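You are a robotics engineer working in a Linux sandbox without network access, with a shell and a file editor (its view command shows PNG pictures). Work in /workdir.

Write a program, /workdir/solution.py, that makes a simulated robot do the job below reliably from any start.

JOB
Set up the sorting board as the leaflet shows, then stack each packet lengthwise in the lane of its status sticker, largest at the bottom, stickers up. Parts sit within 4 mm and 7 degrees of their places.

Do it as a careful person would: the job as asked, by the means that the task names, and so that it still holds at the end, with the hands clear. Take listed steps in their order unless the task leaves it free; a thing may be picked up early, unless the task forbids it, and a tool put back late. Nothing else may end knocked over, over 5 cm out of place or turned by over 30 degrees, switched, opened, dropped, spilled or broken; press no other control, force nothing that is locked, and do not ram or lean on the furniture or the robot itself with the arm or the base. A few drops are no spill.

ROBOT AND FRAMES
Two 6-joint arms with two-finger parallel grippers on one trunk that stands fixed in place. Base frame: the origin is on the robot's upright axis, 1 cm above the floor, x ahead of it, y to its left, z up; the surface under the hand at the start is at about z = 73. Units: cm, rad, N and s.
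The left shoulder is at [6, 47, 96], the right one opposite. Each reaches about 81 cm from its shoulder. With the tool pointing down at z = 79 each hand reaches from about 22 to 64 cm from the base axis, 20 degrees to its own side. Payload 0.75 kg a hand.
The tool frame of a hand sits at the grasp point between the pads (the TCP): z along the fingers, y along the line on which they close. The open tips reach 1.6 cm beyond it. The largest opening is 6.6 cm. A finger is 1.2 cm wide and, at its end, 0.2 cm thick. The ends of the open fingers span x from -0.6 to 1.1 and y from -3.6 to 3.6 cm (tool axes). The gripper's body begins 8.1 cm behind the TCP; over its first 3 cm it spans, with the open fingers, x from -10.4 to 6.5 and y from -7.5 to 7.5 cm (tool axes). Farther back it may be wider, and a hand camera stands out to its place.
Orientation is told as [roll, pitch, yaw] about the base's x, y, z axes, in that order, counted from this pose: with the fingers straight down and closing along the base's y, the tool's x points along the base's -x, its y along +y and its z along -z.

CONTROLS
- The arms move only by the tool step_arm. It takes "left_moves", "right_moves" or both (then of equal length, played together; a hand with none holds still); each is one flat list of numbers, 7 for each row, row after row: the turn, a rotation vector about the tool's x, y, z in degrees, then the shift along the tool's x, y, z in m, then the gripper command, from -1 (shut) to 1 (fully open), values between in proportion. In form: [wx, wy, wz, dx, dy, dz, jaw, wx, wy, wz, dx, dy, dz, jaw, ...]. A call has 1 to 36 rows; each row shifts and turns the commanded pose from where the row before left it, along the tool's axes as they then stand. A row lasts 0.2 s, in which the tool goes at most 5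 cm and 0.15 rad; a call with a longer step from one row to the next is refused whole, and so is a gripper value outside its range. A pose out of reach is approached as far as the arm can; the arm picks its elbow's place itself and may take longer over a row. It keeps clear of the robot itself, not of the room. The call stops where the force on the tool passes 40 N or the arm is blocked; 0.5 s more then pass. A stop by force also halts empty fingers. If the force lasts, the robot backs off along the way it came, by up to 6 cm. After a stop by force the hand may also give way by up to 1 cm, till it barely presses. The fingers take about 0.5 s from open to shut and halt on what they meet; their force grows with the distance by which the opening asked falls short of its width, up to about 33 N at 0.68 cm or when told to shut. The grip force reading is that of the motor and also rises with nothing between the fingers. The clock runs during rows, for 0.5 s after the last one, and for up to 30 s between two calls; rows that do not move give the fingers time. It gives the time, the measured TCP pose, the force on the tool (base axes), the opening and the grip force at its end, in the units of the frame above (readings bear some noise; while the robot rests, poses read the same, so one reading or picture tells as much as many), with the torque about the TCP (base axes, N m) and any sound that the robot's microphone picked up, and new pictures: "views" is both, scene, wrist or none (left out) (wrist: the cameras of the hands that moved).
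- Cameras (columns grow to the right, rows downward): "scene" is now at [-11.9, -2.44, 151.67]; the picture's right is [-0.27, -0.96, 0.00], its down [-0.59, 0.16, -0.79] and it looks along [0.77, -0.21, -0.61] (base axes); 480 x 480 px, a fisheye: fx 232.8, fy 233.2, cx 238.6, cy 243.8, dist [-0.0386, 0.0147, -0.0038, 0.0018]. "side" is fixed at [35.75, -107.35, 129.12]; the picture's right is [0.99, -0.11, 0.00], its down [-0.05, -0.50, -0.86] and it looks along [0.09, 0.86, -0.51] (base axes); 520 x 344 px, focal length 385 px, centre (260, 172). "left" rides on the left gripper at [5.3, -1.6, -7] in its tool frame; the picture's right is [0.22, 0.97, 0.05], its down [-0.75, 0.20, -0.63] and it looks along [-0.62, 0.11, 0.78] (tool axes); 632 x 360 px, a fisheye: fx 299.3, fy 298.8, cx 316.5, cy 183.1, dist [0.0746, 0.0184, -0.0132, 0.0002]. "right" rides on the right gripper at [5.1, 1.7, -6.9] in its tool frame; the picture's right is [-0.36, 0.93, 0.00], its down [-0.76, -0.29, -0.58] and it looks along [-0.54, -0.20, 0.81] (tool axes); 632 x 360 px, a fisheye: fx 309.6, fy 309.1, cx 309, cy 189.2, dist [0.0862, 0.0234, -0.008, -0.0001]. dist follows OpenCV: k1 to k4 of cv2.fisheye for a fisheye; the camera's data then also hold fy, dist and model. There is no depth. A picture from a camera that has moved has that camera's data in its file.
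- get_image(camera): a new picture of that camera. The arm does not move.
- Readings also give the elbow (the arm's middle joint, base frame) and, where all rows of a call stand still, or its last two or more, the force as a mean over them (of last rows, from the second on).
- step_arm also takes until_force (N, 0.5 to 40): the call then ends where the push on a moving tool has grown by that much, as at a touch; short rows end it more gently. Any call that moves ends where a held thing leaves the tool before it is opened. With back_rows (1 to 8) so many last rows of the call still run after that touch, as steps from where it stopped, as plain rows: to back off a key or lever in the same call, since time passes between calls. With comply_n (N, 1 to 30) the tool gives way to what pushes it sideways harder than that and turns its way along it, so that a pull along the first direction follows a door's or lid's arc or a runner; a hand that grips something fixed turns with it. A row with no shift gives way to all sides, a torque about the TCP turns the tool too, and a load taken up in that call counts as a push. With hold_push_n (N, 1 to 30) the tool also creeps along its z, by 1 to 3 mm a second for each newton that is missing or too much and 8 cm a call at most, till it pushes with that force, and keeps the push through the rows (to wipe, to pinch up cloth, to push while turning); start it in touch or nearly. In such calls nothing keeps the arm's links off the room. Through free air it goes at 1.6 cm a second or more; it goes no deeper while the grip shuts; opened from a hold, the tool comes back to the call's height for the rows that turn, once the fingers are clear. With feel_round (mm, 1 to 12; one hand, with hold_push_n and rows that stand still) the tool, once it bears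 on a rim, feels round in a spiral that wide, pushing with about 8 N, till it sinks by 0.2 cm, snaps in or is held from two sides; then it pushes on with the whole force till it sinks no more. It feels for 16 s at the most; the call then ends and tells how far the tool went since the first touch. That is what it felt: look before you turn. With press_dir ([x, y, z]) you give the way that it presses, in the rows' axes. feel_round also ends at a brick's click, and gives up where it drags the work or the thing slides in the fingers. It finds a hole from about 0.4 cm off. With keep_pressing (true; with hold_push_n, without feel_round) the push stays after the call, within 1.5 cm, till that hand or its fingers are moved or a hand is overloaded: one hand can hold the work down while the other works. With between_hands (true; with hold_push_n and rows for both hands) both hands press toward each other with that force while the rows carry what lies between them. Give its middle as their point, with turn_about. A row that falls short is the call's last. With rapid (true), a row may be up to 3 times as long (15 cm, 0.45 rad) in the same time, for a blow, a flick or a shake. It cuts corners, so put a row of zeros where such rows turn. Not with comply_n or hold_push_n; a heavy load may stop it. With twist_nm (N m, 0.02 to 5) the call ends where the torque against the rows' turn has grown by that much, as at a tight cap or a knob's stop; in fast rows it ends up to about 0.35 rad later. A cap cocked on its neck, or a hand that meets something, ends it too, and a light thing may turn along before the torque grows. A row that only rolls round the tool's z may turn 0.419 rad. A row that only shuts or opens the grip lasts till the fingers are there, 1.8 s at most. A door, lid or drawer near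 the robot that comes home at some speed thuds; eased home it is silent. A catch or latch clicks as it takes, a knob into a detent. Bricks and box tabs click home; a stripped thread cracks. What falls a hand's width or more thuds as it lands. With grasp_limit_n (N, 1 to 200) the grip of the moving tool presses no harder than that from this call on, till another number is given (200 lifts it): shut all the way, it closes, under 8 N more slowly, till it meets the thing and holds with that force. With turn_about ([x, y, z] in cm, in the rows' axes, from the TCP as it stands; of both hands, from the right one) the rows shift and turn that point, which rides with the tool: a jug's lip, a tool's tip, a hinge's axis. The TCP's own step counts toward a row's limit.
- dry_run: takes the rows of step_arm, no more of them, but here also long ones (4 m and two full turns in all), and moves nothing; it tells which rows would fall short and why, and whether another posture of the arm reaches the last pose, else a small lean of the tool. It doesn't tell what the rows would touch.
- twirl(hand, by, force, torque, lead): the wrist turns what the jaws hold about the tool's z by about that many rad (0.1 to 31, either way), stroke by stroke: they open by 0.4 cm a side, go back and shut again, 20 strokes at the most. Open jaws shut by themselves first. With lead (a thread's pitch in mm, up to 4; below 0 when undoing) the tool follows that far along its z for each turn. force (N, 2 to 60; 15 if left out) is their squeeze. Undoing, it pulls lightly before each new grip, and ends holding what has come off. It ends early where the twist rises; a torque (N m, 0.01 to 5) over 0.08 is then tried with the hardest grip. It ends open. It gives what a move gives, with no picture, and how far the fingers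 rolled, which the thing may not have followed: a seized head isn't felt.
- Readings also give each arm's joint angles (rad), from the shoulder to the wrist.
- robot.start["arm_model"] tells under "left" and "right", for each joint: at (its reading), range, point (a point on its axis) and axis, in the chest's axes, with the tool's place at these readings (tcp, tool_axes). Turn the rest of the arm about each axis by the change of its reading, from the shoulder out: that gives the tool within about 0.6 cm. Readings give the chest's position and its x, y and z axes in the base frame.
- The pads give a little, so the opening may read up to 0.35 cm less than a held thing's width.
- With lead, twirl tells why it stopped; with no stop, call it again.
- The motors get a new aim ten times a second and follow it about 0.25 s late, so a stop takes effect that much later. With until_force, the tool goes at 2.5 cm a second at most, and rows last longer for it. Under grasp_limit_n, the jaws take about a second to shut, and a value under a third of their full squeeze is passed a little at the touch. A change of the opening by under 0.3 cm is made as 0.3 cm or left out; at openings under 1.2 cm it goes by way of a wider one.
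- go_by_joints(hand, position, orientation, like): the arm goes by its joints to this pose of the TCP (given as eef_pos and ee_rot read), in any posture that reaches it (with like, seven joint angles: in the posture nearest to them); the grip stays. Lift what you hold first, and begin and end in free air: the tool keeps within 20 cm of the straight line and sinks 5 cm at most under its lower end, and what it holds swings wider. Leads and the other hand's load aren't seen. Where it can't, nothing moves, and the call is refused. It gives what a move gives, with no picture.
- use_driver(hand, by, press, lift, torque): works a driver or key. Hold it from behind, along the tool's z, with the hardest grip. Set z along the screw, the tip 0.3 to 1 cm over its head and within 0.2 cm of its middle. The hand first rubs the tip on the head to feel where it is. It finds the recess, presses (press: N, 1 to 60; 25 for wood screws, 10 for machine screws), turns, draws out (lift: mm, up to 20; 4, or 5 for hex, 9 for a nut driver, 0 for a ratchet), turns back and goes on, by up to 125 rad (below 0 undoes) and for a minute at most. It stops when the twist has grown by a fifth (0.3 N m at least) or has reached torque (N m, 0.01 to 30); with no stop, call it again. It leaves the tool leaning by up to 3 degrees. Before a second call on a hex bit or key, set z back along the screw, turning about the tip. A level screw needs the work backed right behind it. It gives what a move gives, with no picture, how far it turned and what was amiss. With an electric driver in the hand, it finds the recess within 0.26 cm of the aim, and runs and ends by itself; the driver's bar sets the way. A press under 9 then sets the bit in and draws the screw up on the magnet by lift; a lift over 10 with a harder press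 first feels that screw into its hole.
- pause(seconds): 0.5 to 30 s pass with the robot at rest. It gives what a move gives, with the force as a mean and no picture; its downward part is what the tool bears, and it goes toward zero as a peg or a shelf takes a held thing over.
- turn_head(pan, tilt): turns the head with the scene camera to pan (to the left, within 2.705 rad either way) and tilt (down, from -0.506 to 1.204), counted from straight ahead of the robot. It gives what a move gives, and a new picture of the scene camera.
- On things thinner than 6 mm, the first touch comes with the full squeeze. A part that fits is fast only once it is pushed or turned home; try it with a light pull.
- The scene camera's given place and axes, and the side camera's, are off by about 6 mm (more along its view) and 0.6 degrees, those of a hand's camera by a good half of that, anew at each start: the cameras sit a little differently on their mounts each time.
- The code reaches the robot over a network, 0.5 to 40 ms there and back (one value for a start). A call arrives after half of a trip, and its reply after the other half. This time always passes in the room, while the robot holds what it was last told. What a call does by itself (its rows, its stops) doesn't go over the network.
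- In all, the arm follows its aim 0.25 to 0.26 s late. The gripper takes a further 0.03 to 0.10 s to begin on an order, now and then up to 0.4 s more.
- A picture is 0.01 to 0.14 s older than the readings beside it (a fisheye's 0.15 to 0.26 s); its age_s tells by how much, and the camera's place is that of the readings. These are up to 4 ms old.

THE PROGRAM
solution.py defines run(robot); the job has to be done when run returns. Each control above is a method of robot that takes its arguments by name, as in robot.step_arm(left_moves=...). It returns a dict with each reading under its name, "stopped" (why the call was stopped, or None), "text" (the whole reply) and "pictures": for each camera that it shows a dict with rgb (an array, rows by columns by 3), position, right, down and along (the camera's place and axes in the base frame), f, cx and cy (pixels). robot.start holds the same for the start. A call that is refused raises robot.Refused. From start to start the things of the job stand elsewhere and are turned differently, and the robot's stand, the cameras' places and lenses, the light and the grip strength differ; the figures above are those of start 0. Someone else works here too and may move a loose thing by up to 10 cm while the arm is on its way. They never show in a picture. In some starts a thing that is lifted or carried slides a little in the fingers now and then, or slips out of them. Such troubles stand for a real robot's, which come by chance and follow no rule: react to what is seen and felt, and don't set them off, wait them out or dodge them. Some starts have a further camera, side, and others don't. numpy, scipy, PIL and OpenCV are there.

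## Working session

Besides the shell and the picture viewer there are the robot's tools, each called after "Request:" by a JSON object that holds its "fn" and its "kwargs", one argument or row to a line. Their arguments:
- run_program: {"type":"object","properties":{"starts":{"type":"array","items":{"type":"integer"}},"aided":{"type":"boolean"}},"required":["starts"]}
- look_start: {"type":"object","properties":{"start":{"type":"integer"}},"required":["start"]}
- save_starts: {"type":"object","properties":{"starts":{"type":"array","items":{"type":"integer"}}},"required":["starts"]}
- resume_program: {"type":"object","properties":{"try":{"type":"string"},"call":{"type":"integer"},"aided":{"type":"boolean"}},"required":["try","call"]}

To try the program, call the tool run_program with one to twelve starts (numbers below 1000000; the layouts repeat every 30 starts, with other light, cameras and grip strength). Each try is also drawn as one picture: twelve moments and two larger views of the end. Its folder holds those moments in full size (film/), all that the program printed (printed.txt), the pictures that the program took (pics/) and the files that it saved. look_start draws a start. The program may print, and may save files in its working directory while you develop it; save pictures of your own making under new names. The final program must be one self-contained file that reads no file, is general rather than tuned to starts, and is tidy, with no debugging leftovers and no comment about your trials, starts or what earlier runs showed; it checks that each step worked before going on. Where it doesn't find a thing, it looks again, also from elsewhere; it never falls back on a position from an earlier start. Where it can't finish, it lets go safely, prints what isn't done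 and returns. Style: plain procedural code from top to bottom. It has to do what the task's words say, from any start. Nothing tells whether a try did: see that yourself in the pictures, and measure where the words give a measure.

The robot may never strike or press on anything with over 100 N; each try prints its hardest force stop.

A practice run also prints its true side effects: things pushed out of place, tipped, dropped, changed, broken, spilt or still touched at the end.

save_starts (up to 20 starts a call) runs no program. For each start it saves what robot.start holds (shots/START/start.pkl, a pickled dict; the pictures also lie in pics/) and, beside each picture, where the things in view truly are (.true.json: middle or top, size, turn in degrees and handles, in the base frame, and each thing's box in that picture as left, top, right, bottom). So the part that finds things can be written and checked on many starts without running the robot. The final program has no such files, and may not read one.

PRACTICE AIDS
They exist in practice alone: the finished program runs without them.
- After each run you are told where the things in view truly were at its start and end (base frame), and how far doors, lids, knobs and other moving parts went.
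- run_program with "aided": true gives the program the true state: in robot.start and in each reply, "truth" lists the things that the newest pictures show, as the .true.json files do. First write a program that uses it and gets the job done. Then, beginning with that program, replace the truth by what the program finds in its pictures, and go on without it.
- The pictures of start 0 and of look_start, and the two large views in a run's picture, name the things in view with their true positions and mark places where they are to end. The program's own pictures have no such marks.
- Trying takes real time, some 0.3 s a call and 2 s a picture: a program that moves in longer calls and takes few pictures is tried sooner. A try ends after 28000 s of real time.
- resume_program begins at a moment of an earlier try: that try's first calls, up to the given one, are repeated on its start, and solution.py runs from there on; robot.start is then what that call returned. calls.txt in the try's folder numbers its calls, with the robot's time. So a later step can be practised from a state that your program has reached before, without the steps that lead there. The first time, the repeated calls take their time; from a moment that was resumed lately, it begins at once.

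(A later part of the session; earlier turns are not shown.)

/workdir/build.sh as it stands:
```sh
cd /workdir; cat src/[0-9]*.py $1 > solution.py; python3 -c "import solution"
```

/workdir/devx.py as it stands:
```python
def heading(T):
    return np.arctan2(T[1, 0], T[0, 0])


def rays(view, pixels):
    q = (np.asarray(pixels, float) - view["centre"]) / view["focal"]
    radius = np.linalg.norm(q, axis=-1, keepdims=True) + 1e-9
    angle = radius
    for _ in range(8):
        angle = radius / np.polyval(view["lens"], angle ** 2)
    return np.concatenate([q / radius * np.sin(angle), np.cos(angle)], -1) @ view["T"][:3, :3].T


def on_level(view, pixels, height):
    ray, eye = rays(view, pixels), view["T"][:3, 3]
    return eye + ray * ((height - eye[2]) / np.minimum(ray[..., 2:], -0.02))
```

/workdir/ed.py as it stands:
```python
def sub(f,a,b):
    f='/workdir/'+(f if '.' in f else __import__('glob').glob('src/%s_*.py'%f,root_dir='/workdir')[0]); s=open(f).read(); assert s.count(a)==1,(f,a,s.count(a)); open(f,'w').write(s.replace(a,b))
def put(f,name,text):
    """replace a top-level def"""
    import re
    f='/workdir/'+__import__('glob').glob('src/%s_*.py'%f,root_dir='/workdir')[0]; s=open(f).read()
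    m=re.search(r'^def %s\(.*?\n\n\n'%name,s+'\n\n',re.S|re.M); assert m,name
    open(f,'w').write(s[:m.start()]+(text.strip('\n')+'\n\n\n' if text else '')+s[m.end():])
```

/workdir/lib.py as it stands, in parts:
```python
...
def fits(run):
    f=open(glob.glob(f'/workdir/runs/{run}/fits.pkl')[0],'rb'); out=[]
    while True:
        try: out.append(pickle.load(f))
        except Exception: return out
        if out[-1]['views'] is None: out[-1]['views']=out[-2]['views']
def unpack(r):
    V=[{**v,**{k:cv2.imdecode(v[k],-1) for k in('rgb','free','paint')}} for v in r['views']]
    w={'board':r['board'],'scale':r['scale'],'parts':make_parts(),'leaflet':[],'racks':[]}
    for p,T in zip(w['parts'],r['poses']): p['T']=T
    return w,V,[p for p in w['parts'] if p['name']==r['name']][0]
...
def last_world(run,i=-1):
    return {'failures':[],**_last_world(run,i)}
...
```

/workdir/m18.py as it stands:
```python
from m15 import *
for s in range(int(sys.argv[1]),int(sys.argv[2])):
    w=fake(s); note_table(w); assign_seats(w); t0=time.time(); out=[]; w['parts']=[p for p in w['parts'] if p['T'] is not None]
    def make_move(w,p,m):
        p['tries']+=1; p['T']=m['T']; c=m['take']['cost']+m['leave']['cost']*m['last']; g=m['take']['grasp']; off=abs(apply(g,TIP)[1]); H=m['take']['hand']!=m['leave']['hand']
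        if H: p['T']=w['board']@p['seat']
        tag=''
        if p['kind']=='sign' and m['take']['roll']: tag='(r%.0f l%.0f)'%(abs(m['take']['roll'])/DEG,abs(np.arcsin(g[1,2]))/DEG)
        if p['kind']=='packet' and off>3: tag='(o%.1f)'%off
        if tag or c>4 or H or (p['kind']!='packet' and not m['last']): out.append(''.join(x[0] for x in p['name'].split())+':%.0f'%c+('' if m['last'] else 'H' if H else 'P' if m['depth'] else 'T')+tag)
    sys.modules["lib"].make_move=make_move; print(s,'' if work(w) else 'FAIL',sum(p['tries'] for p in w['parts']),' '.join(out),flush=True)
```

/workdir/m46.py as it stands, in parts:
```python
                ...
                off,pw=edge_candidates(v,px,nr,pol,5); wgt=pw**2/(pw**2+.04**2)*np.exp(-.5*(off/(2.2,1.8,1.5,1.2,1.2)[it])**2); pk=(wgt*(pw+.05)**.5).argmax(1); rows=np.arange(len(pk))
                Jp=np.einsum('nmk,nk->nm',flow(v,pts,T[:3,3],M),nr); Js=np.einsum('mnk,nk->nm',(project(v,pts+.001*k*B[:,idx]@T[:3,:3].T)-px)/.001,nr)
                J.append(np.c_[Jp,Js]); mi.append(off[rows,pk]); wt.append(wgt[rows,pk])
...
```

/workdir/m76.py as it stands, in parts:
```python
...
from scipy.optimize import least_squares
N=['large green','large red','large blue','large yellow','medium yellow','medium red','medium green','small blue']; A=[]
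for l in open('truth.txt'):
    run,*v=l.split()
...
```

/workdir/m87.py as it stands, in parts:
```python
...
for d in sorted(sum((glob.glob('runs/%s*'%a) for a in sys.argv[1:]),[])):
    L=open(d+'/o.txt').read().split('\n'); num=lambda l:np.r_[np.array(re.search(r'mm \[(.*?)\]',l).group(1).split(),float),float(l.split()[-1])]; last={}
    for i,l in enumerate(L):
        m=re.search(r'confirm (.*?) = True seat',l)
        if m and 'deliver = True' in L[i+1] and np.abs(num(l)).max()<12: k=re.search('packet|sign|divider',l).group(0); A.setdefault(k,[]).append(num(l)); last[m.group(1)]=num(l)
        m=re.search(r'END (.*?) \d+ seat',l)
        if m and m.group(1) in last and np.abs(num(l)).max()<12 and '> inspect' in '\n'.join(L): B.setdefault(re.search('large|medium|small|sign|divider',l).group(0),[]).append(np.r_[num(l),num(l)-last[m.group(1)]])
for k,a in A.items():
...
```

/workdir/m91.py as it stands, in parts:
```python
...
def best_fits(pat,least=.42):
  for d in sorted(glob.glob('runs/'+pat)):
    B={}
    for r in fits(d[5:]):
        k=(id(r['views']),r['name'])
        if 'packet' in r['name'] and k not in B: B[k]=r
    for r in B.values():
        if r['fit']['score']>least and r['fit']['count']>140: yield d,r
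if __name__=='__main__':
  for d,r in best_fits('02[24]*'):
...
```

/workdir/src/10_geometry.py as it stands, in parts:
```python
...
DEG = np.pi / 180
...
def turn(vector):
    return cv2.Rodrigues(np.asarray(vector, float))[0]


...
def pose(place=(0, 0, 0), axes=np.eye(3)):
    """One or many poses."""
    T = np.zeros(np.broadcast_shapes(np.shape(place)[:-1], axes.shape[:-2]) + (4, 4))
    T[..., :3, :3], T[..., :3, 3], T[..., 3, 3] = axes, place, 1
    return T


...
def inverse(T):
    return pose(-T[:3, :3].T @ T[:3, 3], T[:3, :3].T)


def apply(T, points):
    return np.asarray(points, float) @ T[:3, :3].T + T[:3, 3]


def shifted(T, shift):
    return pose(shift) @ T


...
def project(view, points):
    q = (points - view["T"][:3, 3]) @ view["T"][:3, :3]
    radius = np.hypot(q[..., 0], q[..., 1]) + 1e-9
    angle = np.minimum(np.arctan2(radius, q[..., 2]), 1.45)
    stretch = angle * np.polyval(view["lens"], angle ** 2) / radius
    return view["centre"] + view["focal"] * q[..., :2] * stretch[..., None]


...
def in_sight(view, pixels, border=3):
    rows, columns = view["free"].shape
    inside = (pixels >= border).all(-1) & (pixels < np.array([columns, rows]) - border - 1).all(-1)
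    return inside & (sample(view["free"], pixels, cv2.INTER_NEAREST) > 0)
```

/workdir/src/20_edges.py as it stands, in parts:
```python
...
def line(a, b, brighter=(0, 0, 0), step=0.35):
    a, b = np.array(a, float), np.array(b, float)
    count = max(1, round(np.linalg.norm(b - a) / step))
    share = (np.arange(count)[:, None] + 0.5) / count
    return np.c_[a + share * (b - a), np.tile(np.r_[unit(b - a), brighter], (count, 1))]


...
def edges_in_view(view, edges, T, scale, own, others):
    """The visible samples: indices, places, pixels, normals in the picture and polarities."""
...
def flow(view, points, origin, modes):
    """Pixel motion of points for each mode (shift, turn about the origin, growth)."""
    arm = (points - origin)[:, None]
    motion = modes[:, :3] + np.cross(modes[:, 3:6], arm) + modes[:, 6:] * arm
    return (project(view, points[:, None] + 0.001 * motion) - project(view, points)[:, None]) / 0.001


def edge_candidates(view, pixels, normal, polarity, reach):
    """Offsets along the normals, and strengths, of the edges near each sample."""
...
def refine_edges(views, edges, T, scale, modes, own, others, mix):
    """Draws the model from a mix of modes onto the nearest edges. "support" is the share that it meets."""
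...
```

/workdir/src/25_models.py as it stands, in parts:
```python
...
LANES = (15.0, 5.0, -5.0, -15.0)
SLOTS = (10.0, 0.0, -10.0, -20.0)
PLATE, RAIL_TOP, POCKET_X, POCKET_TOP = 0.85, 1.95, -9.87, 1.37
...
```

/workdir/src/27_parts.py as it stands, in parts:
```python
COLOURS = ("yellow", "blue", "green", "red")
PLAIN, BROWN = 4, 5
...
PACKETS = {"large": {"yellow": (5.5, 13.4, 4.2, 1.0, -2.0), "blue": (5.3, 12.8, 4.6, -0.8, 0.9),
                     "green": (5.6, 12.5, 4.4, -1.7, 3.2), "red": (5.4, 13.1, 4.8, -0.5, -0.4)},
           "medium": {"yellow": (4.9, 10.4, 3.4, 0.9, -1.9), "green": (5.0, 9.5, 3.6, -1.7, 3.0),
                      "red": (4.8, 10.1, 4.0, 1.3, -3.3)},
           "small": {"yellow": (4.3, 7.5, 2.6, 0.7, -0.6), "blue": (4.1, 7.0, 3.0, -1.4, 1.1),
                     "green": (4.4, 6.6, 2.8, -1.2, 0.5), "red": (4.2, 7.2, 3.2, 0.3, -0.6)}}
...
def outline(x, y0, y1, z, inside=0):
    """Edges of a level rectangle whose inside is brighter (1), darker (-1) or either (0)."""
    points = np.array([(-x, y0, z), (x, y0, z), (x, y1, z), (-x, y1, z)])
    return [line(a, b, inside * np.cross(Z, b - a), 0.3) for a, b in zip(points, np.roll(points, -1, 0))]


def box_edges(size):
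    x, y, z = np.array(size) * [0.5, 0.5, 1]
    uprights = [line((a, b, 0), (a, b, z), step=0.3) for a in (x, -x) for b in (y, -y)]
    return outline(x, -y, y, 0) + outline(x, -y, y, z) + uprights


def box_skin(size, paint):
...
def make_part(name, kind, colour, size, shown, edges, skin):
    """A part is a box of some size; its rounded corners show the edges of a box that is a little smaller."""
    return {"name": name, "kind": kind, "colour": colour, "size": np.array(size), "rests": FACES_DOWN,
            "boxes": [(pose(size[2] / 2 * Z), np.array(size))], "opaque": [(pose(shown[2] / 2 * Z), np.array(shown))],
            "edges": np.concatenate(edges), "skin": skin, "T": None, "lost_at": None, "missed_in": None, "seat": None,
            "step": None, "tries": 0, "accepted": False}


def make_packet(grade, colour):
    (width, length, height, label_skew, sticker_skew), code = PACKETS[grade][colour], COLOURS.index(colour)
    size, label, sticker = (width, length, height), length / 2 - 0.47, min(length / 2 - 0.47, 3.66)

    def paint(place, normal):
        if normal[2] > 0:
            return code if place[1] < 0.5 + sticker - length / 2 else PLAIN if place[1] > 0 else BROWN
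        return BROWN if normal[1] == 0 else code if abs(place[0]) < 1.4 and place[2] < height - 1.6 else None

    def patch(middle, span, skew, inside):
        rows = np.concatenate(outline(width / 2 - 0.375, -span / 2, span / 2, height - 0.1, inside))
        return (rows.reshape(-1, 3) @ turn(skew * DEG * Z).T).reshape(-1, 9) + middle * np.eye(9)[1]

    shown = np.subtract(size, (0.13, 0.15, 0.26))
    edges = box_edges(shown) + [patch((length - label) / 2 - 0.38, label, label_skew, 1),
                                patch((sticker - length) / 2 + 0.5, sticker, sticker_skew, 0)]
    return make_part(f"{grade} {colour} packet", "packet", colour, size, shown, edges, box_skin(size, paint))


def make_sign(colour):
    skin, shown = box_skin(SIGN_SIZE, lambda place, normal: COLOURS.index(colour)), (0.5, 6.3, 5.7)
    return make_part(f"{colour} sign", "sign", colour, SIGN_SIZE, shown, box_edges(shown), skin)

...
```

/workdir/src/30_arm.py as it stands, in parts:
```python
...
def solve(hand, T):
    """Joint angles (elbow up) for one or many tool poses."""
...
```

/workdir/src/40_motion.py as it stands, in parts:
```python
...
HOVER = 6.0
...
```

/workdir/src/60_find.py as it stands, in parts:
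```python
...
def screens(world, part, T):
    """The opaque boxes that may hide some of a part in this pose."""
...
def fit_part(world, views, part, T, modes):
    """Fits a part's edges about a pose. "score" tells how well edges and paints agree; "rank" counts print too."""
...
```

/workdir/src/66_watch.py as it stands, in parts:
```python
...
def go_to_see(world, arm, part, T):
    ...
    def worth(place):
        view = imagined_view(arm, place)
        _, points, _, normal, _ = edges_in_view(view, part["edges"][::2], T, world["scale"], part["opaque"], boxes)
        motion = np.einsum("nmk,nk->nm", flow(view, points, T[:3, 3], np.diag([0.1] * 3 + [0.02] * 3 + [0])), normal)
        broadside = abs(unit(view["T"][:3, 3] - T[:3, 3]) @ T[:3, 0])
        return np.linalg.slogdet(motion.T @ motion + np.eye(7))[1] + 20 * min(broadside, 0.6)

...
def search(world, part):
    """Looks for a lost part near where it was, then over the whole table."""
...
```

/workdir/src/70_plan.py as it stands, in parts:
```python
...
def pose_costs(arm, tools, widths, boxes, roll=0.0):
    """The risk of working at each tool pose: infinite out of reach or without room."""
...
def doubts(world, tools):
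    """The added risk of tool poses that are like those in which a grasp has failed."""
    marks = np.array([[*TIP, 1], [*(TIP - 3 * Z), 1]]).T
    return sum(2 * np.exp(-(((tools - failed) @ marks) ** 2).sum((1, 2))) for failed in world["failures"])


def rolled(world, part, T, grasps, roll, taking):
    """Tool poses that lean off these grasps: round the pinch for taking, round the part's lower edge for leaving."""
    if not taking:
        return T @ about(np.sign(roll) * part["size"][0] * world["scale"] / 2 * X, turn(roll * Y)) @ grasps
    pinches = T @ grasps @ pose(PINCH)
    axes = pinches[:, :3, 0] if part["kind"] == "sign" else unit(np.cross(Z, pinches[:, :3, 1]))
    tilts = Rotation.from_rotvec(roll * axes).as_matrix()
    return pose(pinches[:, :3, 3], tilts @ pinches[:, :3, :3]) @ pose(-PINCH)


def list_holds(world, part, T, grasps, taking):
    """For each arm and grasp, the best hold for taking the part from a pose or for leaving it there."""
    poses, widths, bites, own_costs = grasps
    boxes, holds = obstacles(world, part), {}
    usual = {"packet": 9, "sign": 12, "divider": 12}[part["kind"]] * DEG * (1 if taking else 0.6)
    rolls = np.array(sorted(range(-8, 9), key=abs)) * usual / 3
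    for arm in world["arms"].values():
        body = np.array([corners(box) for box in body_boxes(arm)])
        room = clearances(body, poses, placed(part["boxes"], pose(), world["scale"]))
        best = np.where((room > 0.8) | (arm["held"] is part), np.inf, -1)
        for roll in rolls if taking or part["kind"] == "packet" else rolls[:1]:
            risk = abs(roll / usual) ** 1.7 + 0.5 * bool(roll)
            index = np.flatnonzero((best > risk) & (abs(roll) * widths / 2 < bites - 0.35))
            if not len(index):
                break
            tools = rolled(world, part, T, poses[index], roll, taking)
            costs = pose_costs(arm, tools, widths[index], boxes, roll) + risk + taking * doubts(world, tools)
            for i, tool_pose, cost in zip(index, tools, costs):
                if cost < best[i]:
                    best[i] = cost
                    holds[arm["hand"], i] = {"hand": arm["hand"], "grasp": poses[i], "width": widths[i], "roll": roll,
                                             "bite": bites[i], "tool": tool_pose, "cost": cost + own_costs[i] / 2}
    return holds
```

View /workdir/v/a.png

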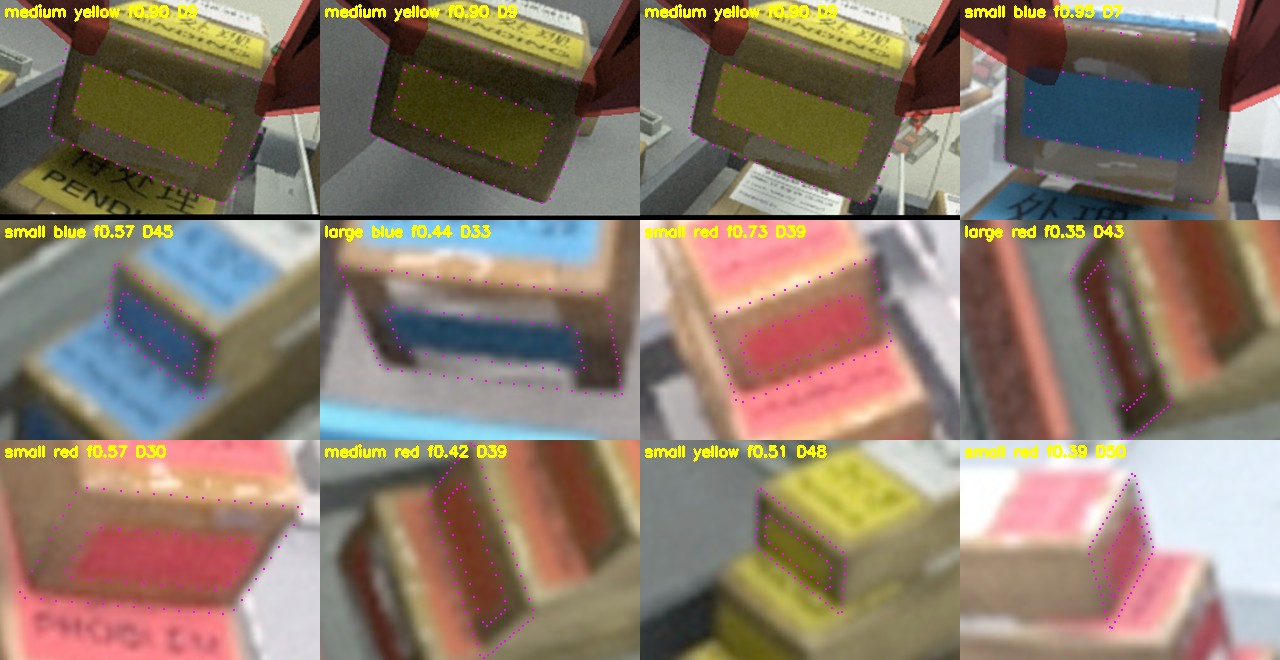

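```bash
cd /workdir && cat > m94.py <<'E'
from m91 import *
def model(name,t):
    g,c,_=name.split(); W,L,H,ls,ss=PACKETS[g][c]; sm=g=='small'
    def patch(a,b,skew,inside,dw=0):
        rows=np.concatenate(outline(W/2-0.375+dw,(a-b)/2,(b-a)/2,H-0.1,inside)); return (rows.reshape(-1,3)@turn(skew*DEG*Z).T).reshape(-1,9)+(a+b)/2*np.eye(9)[1]
    shown=np.array([W,L,H])-(.13,.15,.26)+t[4:7]; E=box_edges(shown)+[patch(.09+t[11],L/2-.38+t[10],ls,1),patch(-L/2+.5+t[7],(.03+t[8] if sm else 4.16-L/2+t[9]),ss,0,t[15])]
    for e in (1,-1):
        y=e*(L/2+t[0]); x=(.36+t[1]/5)*W+t[12]*(W-5); a=(.24+t[2]/4)*H+t[13]*(H-3.7); b=(.655+t[3]/4)*H+t[14]*(H-3.7); P=np.array([(-x,y,a),(x,y,a),(x,y,b),(-x,y,b)])
        E+=[line(p,q,step=.3) for p,q in zip(P,np.roll(P,1,0))]
    return np.concatenate(E),[(pose(shown[2]/2*Z),shown)]
if __name__=='__main__':
  C=[r for d,r in best_fits('02[24]*') if len(r['views'])<3]; print(len(C)); t=np.zeros(16)+1e-4*np.pi
  for it in range(4):
    M={}
    for n in {r['name'] for r in C}: E,own=model(n,t); M[n]=E,own,np.array([(model(n,t+1e-7*e)[0]-E)[:,:3]/1e-7 for e in np.eye(len(t))])
    A=np.zeros((16,16)); b=np.zeros(16); sup=[]
    for r in C[it%2::2]:
        w,V,p=unpack(r); E,own,J=M[r['name']]; S=screens(w,p,r['T']); k=w['scale']; modes=np.pad(r['modes'],((0,0),(0,1)))
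        f=refine_edges(V,E,r['T'],k,modes,own,S,r['fit']['mix']); T=f['T']; sup.append([r['fit']['support'],f['support']]); rows=[]
        for v in V:
            i,P,px,n,pol=edges_in_view(v,E,T,k,own,S)
            if len(P)<3: continue
            off,pw=edge_candidates(v,px,n,pol,4); wt=pw**2/(pw**2+.04**2)*np.exp(-.5*(off/1.5)**2); j=(wt*(pw+.05)**.5).argmax(1); q=range(len(j))
            Jp=np.einsum('nmk,nk->nm',flow(v,P,T[:3,3],modes),n); Jt=np.einsum('mnk,nk->nm',project(v,P+.001*k*J[:,i]@T[:3,:3].T)-px,n)/.001
            rows.append(np.c_[Jp,Jt,off[q,j]]*wt[q,j,None]**.5)
        G=np.concatenate(rows+[np.c_[np.eye(6),np.zeros((6,16)),-f['mix']]]); N=G.T@G; N=N[6:,6:]-N[6:,:6]@np.linalg.solve(N[:6,:6],N[:6,6:]); A+=N[:16,:16]; b+=N[:16,16]
    t+=1.3*np.linalg.solve(A,b); print(t,np.mean(sup,0),flush=True)
E
python3 m94.py
```

```text
907
[ 0.021  0.009 -0.004 -0.009  0.007  0.047 -0.001 -0.011  0.048 -0.029  0.01   0.    -0.006  0.017  0.019 -0.011] [0.667 0.657]
[ 0.032  0.014 -0.006 -0.009  0.007  0.061 -0.005 -0.012  0.056 -0.027  0.011  0.    -0.006  0.046  0.031 -0.011] [0.668 0.679]
[ 0.045  0.012 -0.    -0.004  0.01   0.073 -0.004 -0.014  0.056 -0.028  0.012  0.    -0.015  0.032  0.033 -0.011] [0.667 0.68 ]
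[ 0.056  0.012  0.013  0.007  0.008  0.073 -0.005 -0.013  0.057 -0.027  0.012  0.001 -0.017  0.052  0.034 -0.011] [0.668 0.681]
```

```bash
cd /workdir && cat > e1.py <<'E'
from ed import *
put('27','make_packet','''def make_packet(grade, colour):
    """A carton with a label and a sticker on top, and a tag of the sticker's colour on each end."""
    (width, length, height, label_skew, sticker_skew), code = PACKETS[grade][colour], COLOURS.index(colour)
    size, label, sticker = (width, length, height), length / 2 - 0.46, min(length / 2 - 0.4, 3.65)

    def paint(place, normal):
        if normal[2] > 0:
            return code if place[1] < 0.5 + sticker - length / 2 else PLAIN if place[1] > 0 else BROWN
        return None if normal[1] else BROWN

    def patch(middle, across, along, angles, inside=0):
        rows = np.concatenate(outline(across / 2, -along / 2, along / 2, 0, inside))
        return (rows.reshape(-1, 3) @ turn(angles * DEG).T).reshape(-1, 9) + np.pad(middle, (0, 6))

    shown, top = np.subtract(size, (0.12, 0.08, 0.26)), height - 0.1
    tags = {end: np.array([0, end * (length / 2 + 0.05), 0.487 * height - 0.135]) for end in (1, -1)}
    edges = box_edges(shown) + [patch(tag, 0.69 * width + 0.17, 0.413 * height, 90 * X) for tag in tags.values()]
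    edges += [patch((0, (length - label) / 2 - 0.37, top), width - 0.75, label, label_skew * Z, 1),
              patch((0, (sticker - length) / 2 + 0.487, top), width - 0.77, sticker, sticker_skew * Z)]
    skin = [[*(tag + x * X), *(end * Y), code, 1] for end, tag in tags.items() for x in (-1, -0.33, 0.33, 1)]
    return make_part(f"{grade} {colour} packet", "packet", colour, size, shown, edges, np.r_[box_skin(size, paint), skin])
''')
E
python3 e1.py; cat > m95.py <<'E'
from lib import *
import re,sys
from scipy.optimize import least_squares
N=['large green','large red','large blue','large yellow','medium yellow','medium red','medium green','small blue']; TR={l.split()[0]:np.array(l.split()[1:],float).reshape(-1,2) for l in open('truth.txt')}
out=[]
for d in sorted(glob.glob('runs/'+sys.argv[1])):
    run=d[5:]; F=fits(run); L=open(d+'/o.txt').read().split('\n'); P=TR[run]; k0=F[0]['scale']; D=P[:4][np.argsort(-P[:4,1])]; S=P[4:8]
    loc=lambda x,Q:(Q-x[:2])@turn(x[2]*Z)[:2,:2]
    x=least_squares(lambda x:np.r_[((loc(x,D)-x[3]*np.c_[[0]*4,SLOTS])/[.14,.045]).ravel(),((loc(x,S)-x[3]*np.c_[[POCKET_X]*4,LANES])/[.055,.06]).ravel(),(x[3]-k0)/.002],[55,0,0,1]).x
    E={n+' packet':(loc(x,q)-x[3]*np.array([0,LANES[COLOURS.index(n.split()[1])]]))*10 for n,q in zip(N,P[8:])}
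    def where(r,T): return apply(inverse(r['board'])@T,[0,0,1.8])[:2]*10-[0,10*k0*LANES[COLOURS.index(r['name'].split()[1])]]
    def both(n):
        r=F[n]; w,V,p=unpack(r); f=fit_part(w,V,p,r['T'],r['modes']); return np.r_[where(r,r['fit']['T']),r['fit']['score'],where(r,f['T']),f['score']]
    rec={}; insp=False
    for i,l in enumerate(L):
        m=re.search(r'#(\d+) +fit(\d+) ',l)
        if m:
            if 'fit' not in L[i-1]: first=int(m.group(2))
        if 'lower = ' in l: hand=first
        if '> inspect' in l: insp=True
        m=re.search(r'confirm (\w+ \w+ packet) = True seat',l)
        if m and 'deliver = True' in L[i+1] and np.abs(where(F[first],F[first]['T'])).max()<9:
            s=np.array(re.search(r'mm \[(.*?)\]',[a for a in L[:i] if ' settle ' in a][-1]).group(1).split(),float)[:2]
            h=both(hand); rec[m.group(1)]=R={'run':run,'name':m.group(1),'hand':np.r_[s,h[2],s+h[3:5]-h[:2],h[5]],'after':both(first)}; out.append(R)
        elif m and insp and m.group(1) in rec and len(F[first]['views'])>2: rec[m.group(1)]['insp']=both(first)
    for n in E:
        if n in rec: rec[n]['true']=E[n]
pickle.dump(out,open('cons.pkl','wb'))
E
python3 m95.py "02[24]*"; cat > m96.py <<'E'
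import pickle,numpy as np
np.set_printoptions(precision=2,suppress=True,linewidth=170)
O=pickle.load(open('cons.pkl','rb'))
for o in O:
    if 'true' in o: o['true']=np.r_[o['true'],0,o['true'],0]
for a,b in (('after','hand'),('insp','after'),('hand','true'),('after','true'),('insp','true')):
  for g in ('','large','medium','small'):
    A=np.array([o[a]-o[b] for o in O if a in o and b in o and o['name'].startswith(g)]); c=[0,1,3,4]
    print(a,b,g[:1] or '*',len(A),'mean',A[:,c].mean(0),'sd',A[:,c].std(0),'max',np.abs(A[:,c]).max(0))
for a in ('hand','after','insp'): A=np.array([o[a] for o in O if a in o]); print(a,np.percentile(A[:,2],[0,2,10,50]),np.percentile(A[:,5],[0,2,10,50]))
E
python3 m96.py
```

```text
after hand * 140 mean [-0.04 -0.06 -0.08 -0.04] sd [1.03 0.57 1.09 0.57] max [5.78 1.72 6.07 1.97]
after hand l 49 mean [-0.16 -0.12 -0.18 -0.1 ] sd [0.75 0.49 0.78 0.52] max [1.39 1.34 1.43 1.57]
after hand m 37 mean [ 0.16 -0.02  0.2  -0.01] sd [0.84 0.52 1.26 0.58] max [1.89 1.05 6.07 1.97]
after hand s 54 mean [-0.07 -0.03 -0.18 -0.  ] sd [1.32 0.65 1.18 0.61] max [5.78 1.72 3.54 1.36]
insp after * 122 mean [ 0.14 -0.21  0.19 -0.18] sd [0.65 0.62 0.74 0.72] max [1.95 1.88 2.78 2.16]
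insp after l 44 mean [ 0.22 -0.02  0.26 -0.02] sd [0.53 0.5  0.56 0.53] max [1.32 1.44 1.32 1.34]
insp after m 33 mean [ 0.43 -0.42  0.49 -0.39] sd [0.57 0.8  0.9  1.03] max [1.74 1.88 2.78 2.16]
insp after s 45 mean [-0.16 -0.23 -0.12 -0.19] sd [0.7  0.5  0.65 0.56] max [1.95 1.24 1.98 1.71]
hand true * 96 mean [0.3  0.07 0.4  0.07] sd [1.12 0.63 1.19 0.65] max [3.7  1.99 4.49 2.2 ]
hand true l 48 mean [0.4  0.08 0.51 0.07] sd [1.   0.65 1.03 0.67] max [2.54 1.99 2.67 2.2 ]
hand true m 36 mean [0.12 0.02 0.21 0.01] sd [1.23 0.63 1.38 0.66] max [3.7  1.12 4.49 1.83]
hand true s 12 mean [0.48 0.18 0.54 0.22] sd [1.17 0.49 1.06 0.47] max [2.5  0.99 2.14 1.06]
after true * 96 mean [0.28 0.01 0.37 0.02] sd [0.7  0.52 0.74 0.53] max [2.71 1.18 3.04 1.23]
after true l 48 mean [ 0.24 -0.03  0.33 -0.02] sd [0.62 0.57 0.59 0.59] max [1.81 1.16 2.01 1.23]
after true m 36 mean [0.23 0.02 0.37 0.02] sd [0.7  0.48 0.83 0.49] max [2.1  1.18 3.04 1.14]
after true s 12 mean [0.56 0.17 0.57 0.18] sd [0.89 0.29 0.91 0.29] max [2.71 0.59 2.8  0.6 ]
insp true * 88 mean [ 0.47 -0.16  0.63 -0.13] sd [0.51 0.65 0.54 0.75] max [1.76 1.83 1.92 1.98]
insp true l 44 mean [ 0.42 -0.05  0.55 -0.03] sd [0.49 0.49 0.51 0.5 ] max [1.76 1.38 1.92 1.5 ]
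insp true m 33 mean [ 0.58 -0.35  0.8  -0.32] sd [0.51 0.84 0.54 1.03] max [1.7  1.83 1.92 1.98]
insp true s 11 mean [ 0.36 -0.03  0.41 -0.01] sd [0.52 0.39 0.48 0.4 ] max [1.5  0.7  1.35 0.73]
hand [0.38 0.42 0.48 0.58] [0.41 0.44 0.51 0.62]
after [0.44 0.5  0.59 0.68] [0.45 0.53 0.59 0.68]
insp [0.32 0.35 0.47 0.55] [0.3  0.34 0.45 0.53]
```

```bash
cd /workdir && cat > e1.py <<'E'
from ed import *
put('27','make_packet','''def make_packet(grade, colour):
    """A carton with a label and a sticker on top, and a tag of the sticker's colour on each end."""
    (width, length, height, label_skew, sticker_skew), code = PACKETS[grade][colour], COLOURS.index(colour)
    size, label, sticker = (width, length, height), length / 2 - 0.46, min(length / 2 - 0.4, 3.65)

    def paint(place, normal):
        if normal[2] > 0:
            return code if place[1] < 0.5 + sticker - length / 2 else PLAIN if place[1] > 0 else BROWN
        return None if normal[1] else BROWN

    def patch(middle, span, skew, inside):
        rows = np.concatenate(outline(width / 2 - 0.38, -span / 2, span / 2, height - 0.1, inside))
        return (rows.reshape(-1, 3) @ turn(skew * DEG * Z).T).reshape(-1, 9) + middle * np.eye(9)[1]

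    shown = np.subtract(size, (0.13, 0.15, 0.26))
    edges = box_edges(shown) + [patch((length - label) / 2 - 0.37, label, label_skew, 1),
                                patch((sticker - length) / 2 + 0.487, sticker, sticker_skew, 0)]
    tags = [[x, end * length / 2, 0.45 * height, 0, end, 0, code, 1] for end in (1, -1) for x in (-1, -0.3, 0.3, 1)]
    skin = np.r_[box_skin(size, paint), tags]
    return make_part(f"{grade} {colour} packet", "packet", colour, size, shown, edges, skin)
''')
E
python3 e1.py; python3 m95.py "02[24]*"; python3 m96.py | grep -v -E "^hand true [lms]|^insp after [lms]"
```

```text
after hand * 140 mean [-0.04 -0.06 -0.09 -0.04] sd [1.03 0.57 1.1  0.57] max [5.78 1.72 6.06 1.87]
after hand l 49 mean [-0.16 -0.12 -0.21 -0.09] sd [0.75 0.49 0.74 0.51] max [1.39 1.34 1.35 1.63]
after hand m 37 mean [ 0.16 -0.02  0.17 -0.01] sd [0.84 0.52 1.13 0.56] max [1.89 1.05 4.8  1.87]
after hand s 54 mean [-0.07 -0.03 -0.17 -0.02] sd [1.32 0.65 1.31 0.63] max [5.78 1.72 6.06 1.68]
insp after * 122 mean [ 0.14 -0.21  0.1  -0.19] sd [0.65 0.62 0.66 0.62] max [1.95 1.88 2.19 1.89]
hand true * 96 mean [0.3  0.07 0.37 0.05] sd [1.12 0.63 1.15 0.65] max [3.7  1.99 3.75 2.26]
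after true * 96 mean [0.28 0.01 0.33 0.02] sd [0.7  0.52 0.68 0.52] max [2.71 1.18 2.62 1.21]
after true l 48 mean [ 0.24 -0.03  0.27 -0.02] sd [0.62 0.57 0.57 0.58] max [1.81 1.16 1.78 1.21]
after true m 36 mean [0.23 0.02 0.34 0.02] sd [0.7  0.48 0.73 0.48] max [2.1  1.18 2.08 1.16]
after true s 12 mean [0.56 0.17 0.5  0.17] sd [0.89 0.29 0.89 0.29] max [2.71 0.59 2.62 0.6 ]
insp true * 88 mean [ 0.47 -0.16  0.48 -0.16] sd [0.51 0.65 0.52 0.65] max [1.76 1.83 1.75 1.82]
insp true l 44 mean [ 0.42 -0.05  0.43 -0.05] sd [0.49 0.49 0.5  0.49] max [1.76 1.38 1.75 1.41]
insp true m 33 mean [ 0.58 -0.35  0.61 -0.35] sd [0.51 0.84 0.51 0.84] max [1.7  1.83 1.69 1.82]
insp true s 11 mean [ 0.36 -0.03  0.28 -0.02] sd [0.52 0.39 0.52 0.4 ] max [1.5  0.7  1.41 0.74]
hand [0.38 0.42 0.48 0.58] [0.42 0.47 0.52 0.6 ]
after [0.44 0.5  0.59 0.68] [0.45 0.52 0.6  0.68]
insp [0.32 0.35 0.47 0.55] [0.31 0.35 0.47 0.55]
```

```bash
cd /workdir && cat > e1.py <<'E'
from ed import *
sub('70','''def rolled(world''','''def blindness(arm, part, T, tools):
    """The added risk of tool poses from above which the hand's camera has little of the part in its picture."""
    cameras, view = shifted(tools, HOVER * Z) @ arm["camera"], {**arm["lens"], "T": pose()}
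    points = apply(T, part["edges"][::len(part["edges"]) // 20, :3])
    seen = in_sight(view, project(view, (points - cameras[:, None, :3, 3]) @ cameras[:, :3, :3]))
    return 4 * np.exp(-seen.mean(1) / 0.15)


def rolled(world''')
sub('70','''            costs = pose_costs(arm, tools, widths[index], boxes, roll) + risk + taking * doubts(world, tools)
''','''            costs = pose_costs(arm, tools, widths[index], boxes, roll) + risk
            if taking:
                costs += doubts(world, tools) + blindness(arm, part, T, tools)
''')
E
python3 e1.py; cat > m97.py <<'E'
from lib import *
import re
R=[]
for d in sorted(glob.glob('runs/02[0124]*')):
    run=d[5:]; F=fits(run); L=open(d+'/o.txt').read().split('\n'); w=last_world(run,0)
    for i,l in enumerate(L):
        m=re.search(r'> take (.*?) ([lr])(\[l.*)',l); n=m and re.search(r'fit(\d+) ',L[i+1])
        if n:
            r=F[int(n.group(1))]; a=w['arms'][{'l':'left','r':'right'}[m.group(2)]]; p=[p for p in w['parts'] if p['name']==r['name']][0]
            R.append((r['fit']['count'],blindness(a,p,r['T'],shifted(r['views'][0]['T']@inverse(a['camera']),-HOVER*Z)[None])[0],run,r['name'],m.group(3)))
for r in sorted(R)[:14]+sorted(R,key=lambda r:-r[1]*(r[0]>60))[:6]: print('%d %.2f'%r[:2],*r[2:])
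print(np.percentile([r[1] for r in R],[50,80,90,95]))
E
python3 m97.py
```

```text
0 2.12 024_start54 red sign [l-45 tip[ 0.  -1.   4.5] r0 c1.4]
19 1.54 024_start54 red sign [l-38 tip[ 0. -2.  4.] r0 c1.3]
35 0.60 020_start68 blue sign [l-45 tip[0.  1.8 4.1] r-16 c2.9]
41 0.43 020_start73 green sign [l-45 tip[0.  1.  4.4] r-28 c6.5]
41 0.60 024_start53 yellow sign [l-45 tip[0.  0.6 4.3] r0 c0.6]
43 0.60 024_start57 yellow sign [l45 tip[ 0.  -1.6  4.2] r-12 c2.5]
45 0.43 022_start50 green sign [l-45 tip[0.  2.2 4.9] r0 c1.0]
45 0.43 024_start54 red sign [l-38 tip[0.  1.  4.5] r0 c1.5]
45 0.60 020_start68 green sign [l-52 tip[0.  0.6 4.1] r-4 c1.5]
46 0.43 021_start44 green sign [l-38 tip[0.  0.  3.5] r0 c0.9]
46 0.60 024_start57 red sign [l45 tip[ 0.  -1.6  4.2] r-4 c1.5]
47 0.32 022_start48 green sign [l-38 tip[0.  1.6 4.1] r-20 c3.9]
53 0.23 021_start41 red sign [l-38 tip[0. 0. 4.] r0 c0.8]
55 0.23 021_start41 green sign [l45 tip[ 0.  -1.7  4.5] r0 c1.2]
127 0.60 024_start55 divider 1 [l38 tip[0. 0. 3.] r0 c0.3]
65 0.26 024_start56 small yellow packet [l-22 tip[ 0.  -2.9  1.7] r9 c3.2]
63 0.23 021_start39 small green packet [l60 tip[ 0.  -1.4  1.6] r0 c0.2]
65 0.17 022_start46 red sign [l-38 tip[0.  0.6 4.5] r12 c2.6]
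148 0.17 022_start48 large red packet [l22 tip[0.  0.  2.6] r0 c0.2]
138 0.17 022_start48 large yellow packet [l-7 tip[0.  2.7 2. ] r0 c0.3]
[0.013 0.047 0.089 0.122]
```

```bash
cd /workdir && python3 - <<'E'
from ed import *
sub('70','4 * np.exp(-seen.mean(1) / 0.15)','8 * np.exp(-seen.mean(1) / 0.11)')
E
sed -n 1270,1312p runs/024_start76/o.txt | cut -c8-130 | sed 's/  */ /g; s/ packet//' | awk '{k=$1 $3 $4; if ($2 ~ /^fit/ && k==p) next; p=($2 ~ /^fit/)?k:""; print}' | grep -v "> "; (python3 m18.py 0 15 > a.txt &  python3 m18.py 15 30 > b.txt; wait; sleep 20; cat a.txt b.txt)
```

```text
#785 glide left 0.70 True = True calls 1 mm [-2. -1.5 -5.2] deg 0.2 F [7. 0. 2.]
#786 settle left [0.2 0.2 0.4] = True calls 1 mm [ 1.9 -0.4 3. ] deg 0.5 F [14. -1. -4.]
#787 set_jaws left 0 = True open 4.28 N 18.3
#787 pinch left small yellow l[l22 tip[ 0. -3.3 1.2] r0 c2.9] = True 
#788 glide left 1.20 True = True calls 1 mm [ 0.4 -0.4 -0.9] deg 0.3 F [ 0. 0. -5.]
#789 fit428 small yellow v1 sup 0.59 paint 0.96 n 104 mm [-0.1 -0.6 -1.2] deg [ 0.9 -1.2 -0.6]
#789 take = True 
#792 fit431 small yellow v1 sup 0.59 paint 0.96 n 103 mm [-0.1 0.5 0.2] deg [ 1.1 0.4 -0.1]
#793 glide left 0.70 True = True calls 1 mm [-2.1 1.1 1. ] deg 0.5 F [ 1. -1. 4.]
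#793 settle left = True calls 0 mm [-2.1 1.1 1. ] deg 0.5 F [ 1. -1. 4.]
#794 fit434 small yellow v1 sup 0.58 paint 0.96 n 104 mm [-0. 0.2 -0.4] deg [ 0.8 0.2 -0.1]
#795 glide left 0.70 True = False calls 1 mm [-1.2 -1.6 4.5] deg 1.2 F [-3. 1. 10.]
#795 lower = None 
#796 glide left 1.20 True = True calls 1 mm [-3.2 -0.2 -2. ] deg 1.1 F [ 0. -1. -6.]
#796 deliver = False 
#799 go_to_see right small yellow = True 
#801 fit437 small yellow v2 sup 0.43 paint 0.95 n 276 mm [ 2.3 -0.7 2.5] deg [-1.3 -6.7 0. ]
#802 glide left 0.70 True = True calls 1 mm [-1.2 0.6 -0.3] deg 0.3 F [-8. 4. 0.]
#802 settle left = True calls 0 mm [-1.2 0.6 -0.3] deg 0.3 F [-8. 4. 0.]
#804 fit440 small yellow v2 sup 0.47 paint 0.92 n 278 mm [-0.6 0.1 0.2] deg [-0.6 1.3 -0.4]
#805 glide left 0.70 True = True calls 1 mm [-1.1 -1. -0.4] deg 0.4 F [ 2. -1. 5.]
#806 settle left = True calls 1 mm [ 0.2 0.4 -0.1] deg 0.4 F [-0. 0. -1.]
#806 lower = l[l25 tip[ 0.1 -3.3 1.3] r0 c0.3] 
#807 set_jaws left 6.60 = True open 6.59 N 0.1
#808 glide left 1.20 True = True calls 1 mm [-1. -0.7 -0.5] deg 0.4 F [-1. -0. -5.]
#809 set_jaws left 6.60 = True open 6.59 N 0.1
#809 let_go left 6.60 = None 
0  23 rs:1P gs:0P bs:2(r8 l22) ys:3(r16 l15)
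1  22 ys:2(r8 l15) gs:3(r8 l30)
2  20 gs:2P(r8 l45)
3  24 rs:4P(r20 l30) gs:3(r12 l15) bs:4(r16 l38) ys:6(r24 l30) lbp:4(o5.5)
4  22 ys:3(r12 l15) gs:4(r12 l38) lbp:3(o4.2)
5  19 ys:0P mgp:5
6  20 gs:0P
7  21 bs:1P ys:2(r8 l38)
8  24 gs:2P(r8 l30) rs:5(r24 l22) bs:5(r16 l38) ys:6(r24 l38) lyp:4(o3.0) mrp:5T
9  23 gs:2(r4 l15) rs:2(r8 l22)
10  21 rs:2P(r12 l22) gs:3(r12 l30) lbp:4(o5.3)
11  21 rs:1P bs:2(r8 l22) ys:3(r12 l38)
12  21 rs:1P gs:0P
13  24 rs:4P(r20 l38) gs:6P(r28 l38)
14  20 rs:2(r8 l15) bs:2(r8 l22)
15  19 rs:1P mrp:3(o3.8)
16  22 bs:2P(r12 l30) rs:3(r16 l30)
17  20 rs:0P gs:1(r4 l7) ys:2(r4 l22) lyp:5(o5.2)
18  20 ys:4(r16 l22) gs:5(r20 l38)
19  20 
20  19 rs:1(r4 l7) bs:2(r8 l15) lrp:3(o4.2)
21  24 gs:2(r8 l7) rs:2(r8 l22) ys:3(r12 l30) bs:5(r20 l30) lbp:4(o5.4)
22  21 rs:1P(r4 l22) gs:3(r8 l38) lbp:4(o5.2)
23  18 bs:2(r8 l22) gs:3(r8 l38)
24  21 rs:1P
25  20 rs:1P gs:2(r8 l15) ys:3(r12 l30)
26  21 rs:1P gs:2P(r8 l38) myp:4(o3.3)
27  21 rs:1P(r4 l38) ys:3(r12 l45)
28  19 ys:4(r20 l22) bs:4(r20 l15)
29  20 rs:0P bs:2(r4 l22)
```

```bash
cd /workdir && sh build.sh "dbg0.py dbg5.py"; cp -r src bak/src_025
```

```text
(no output)
```

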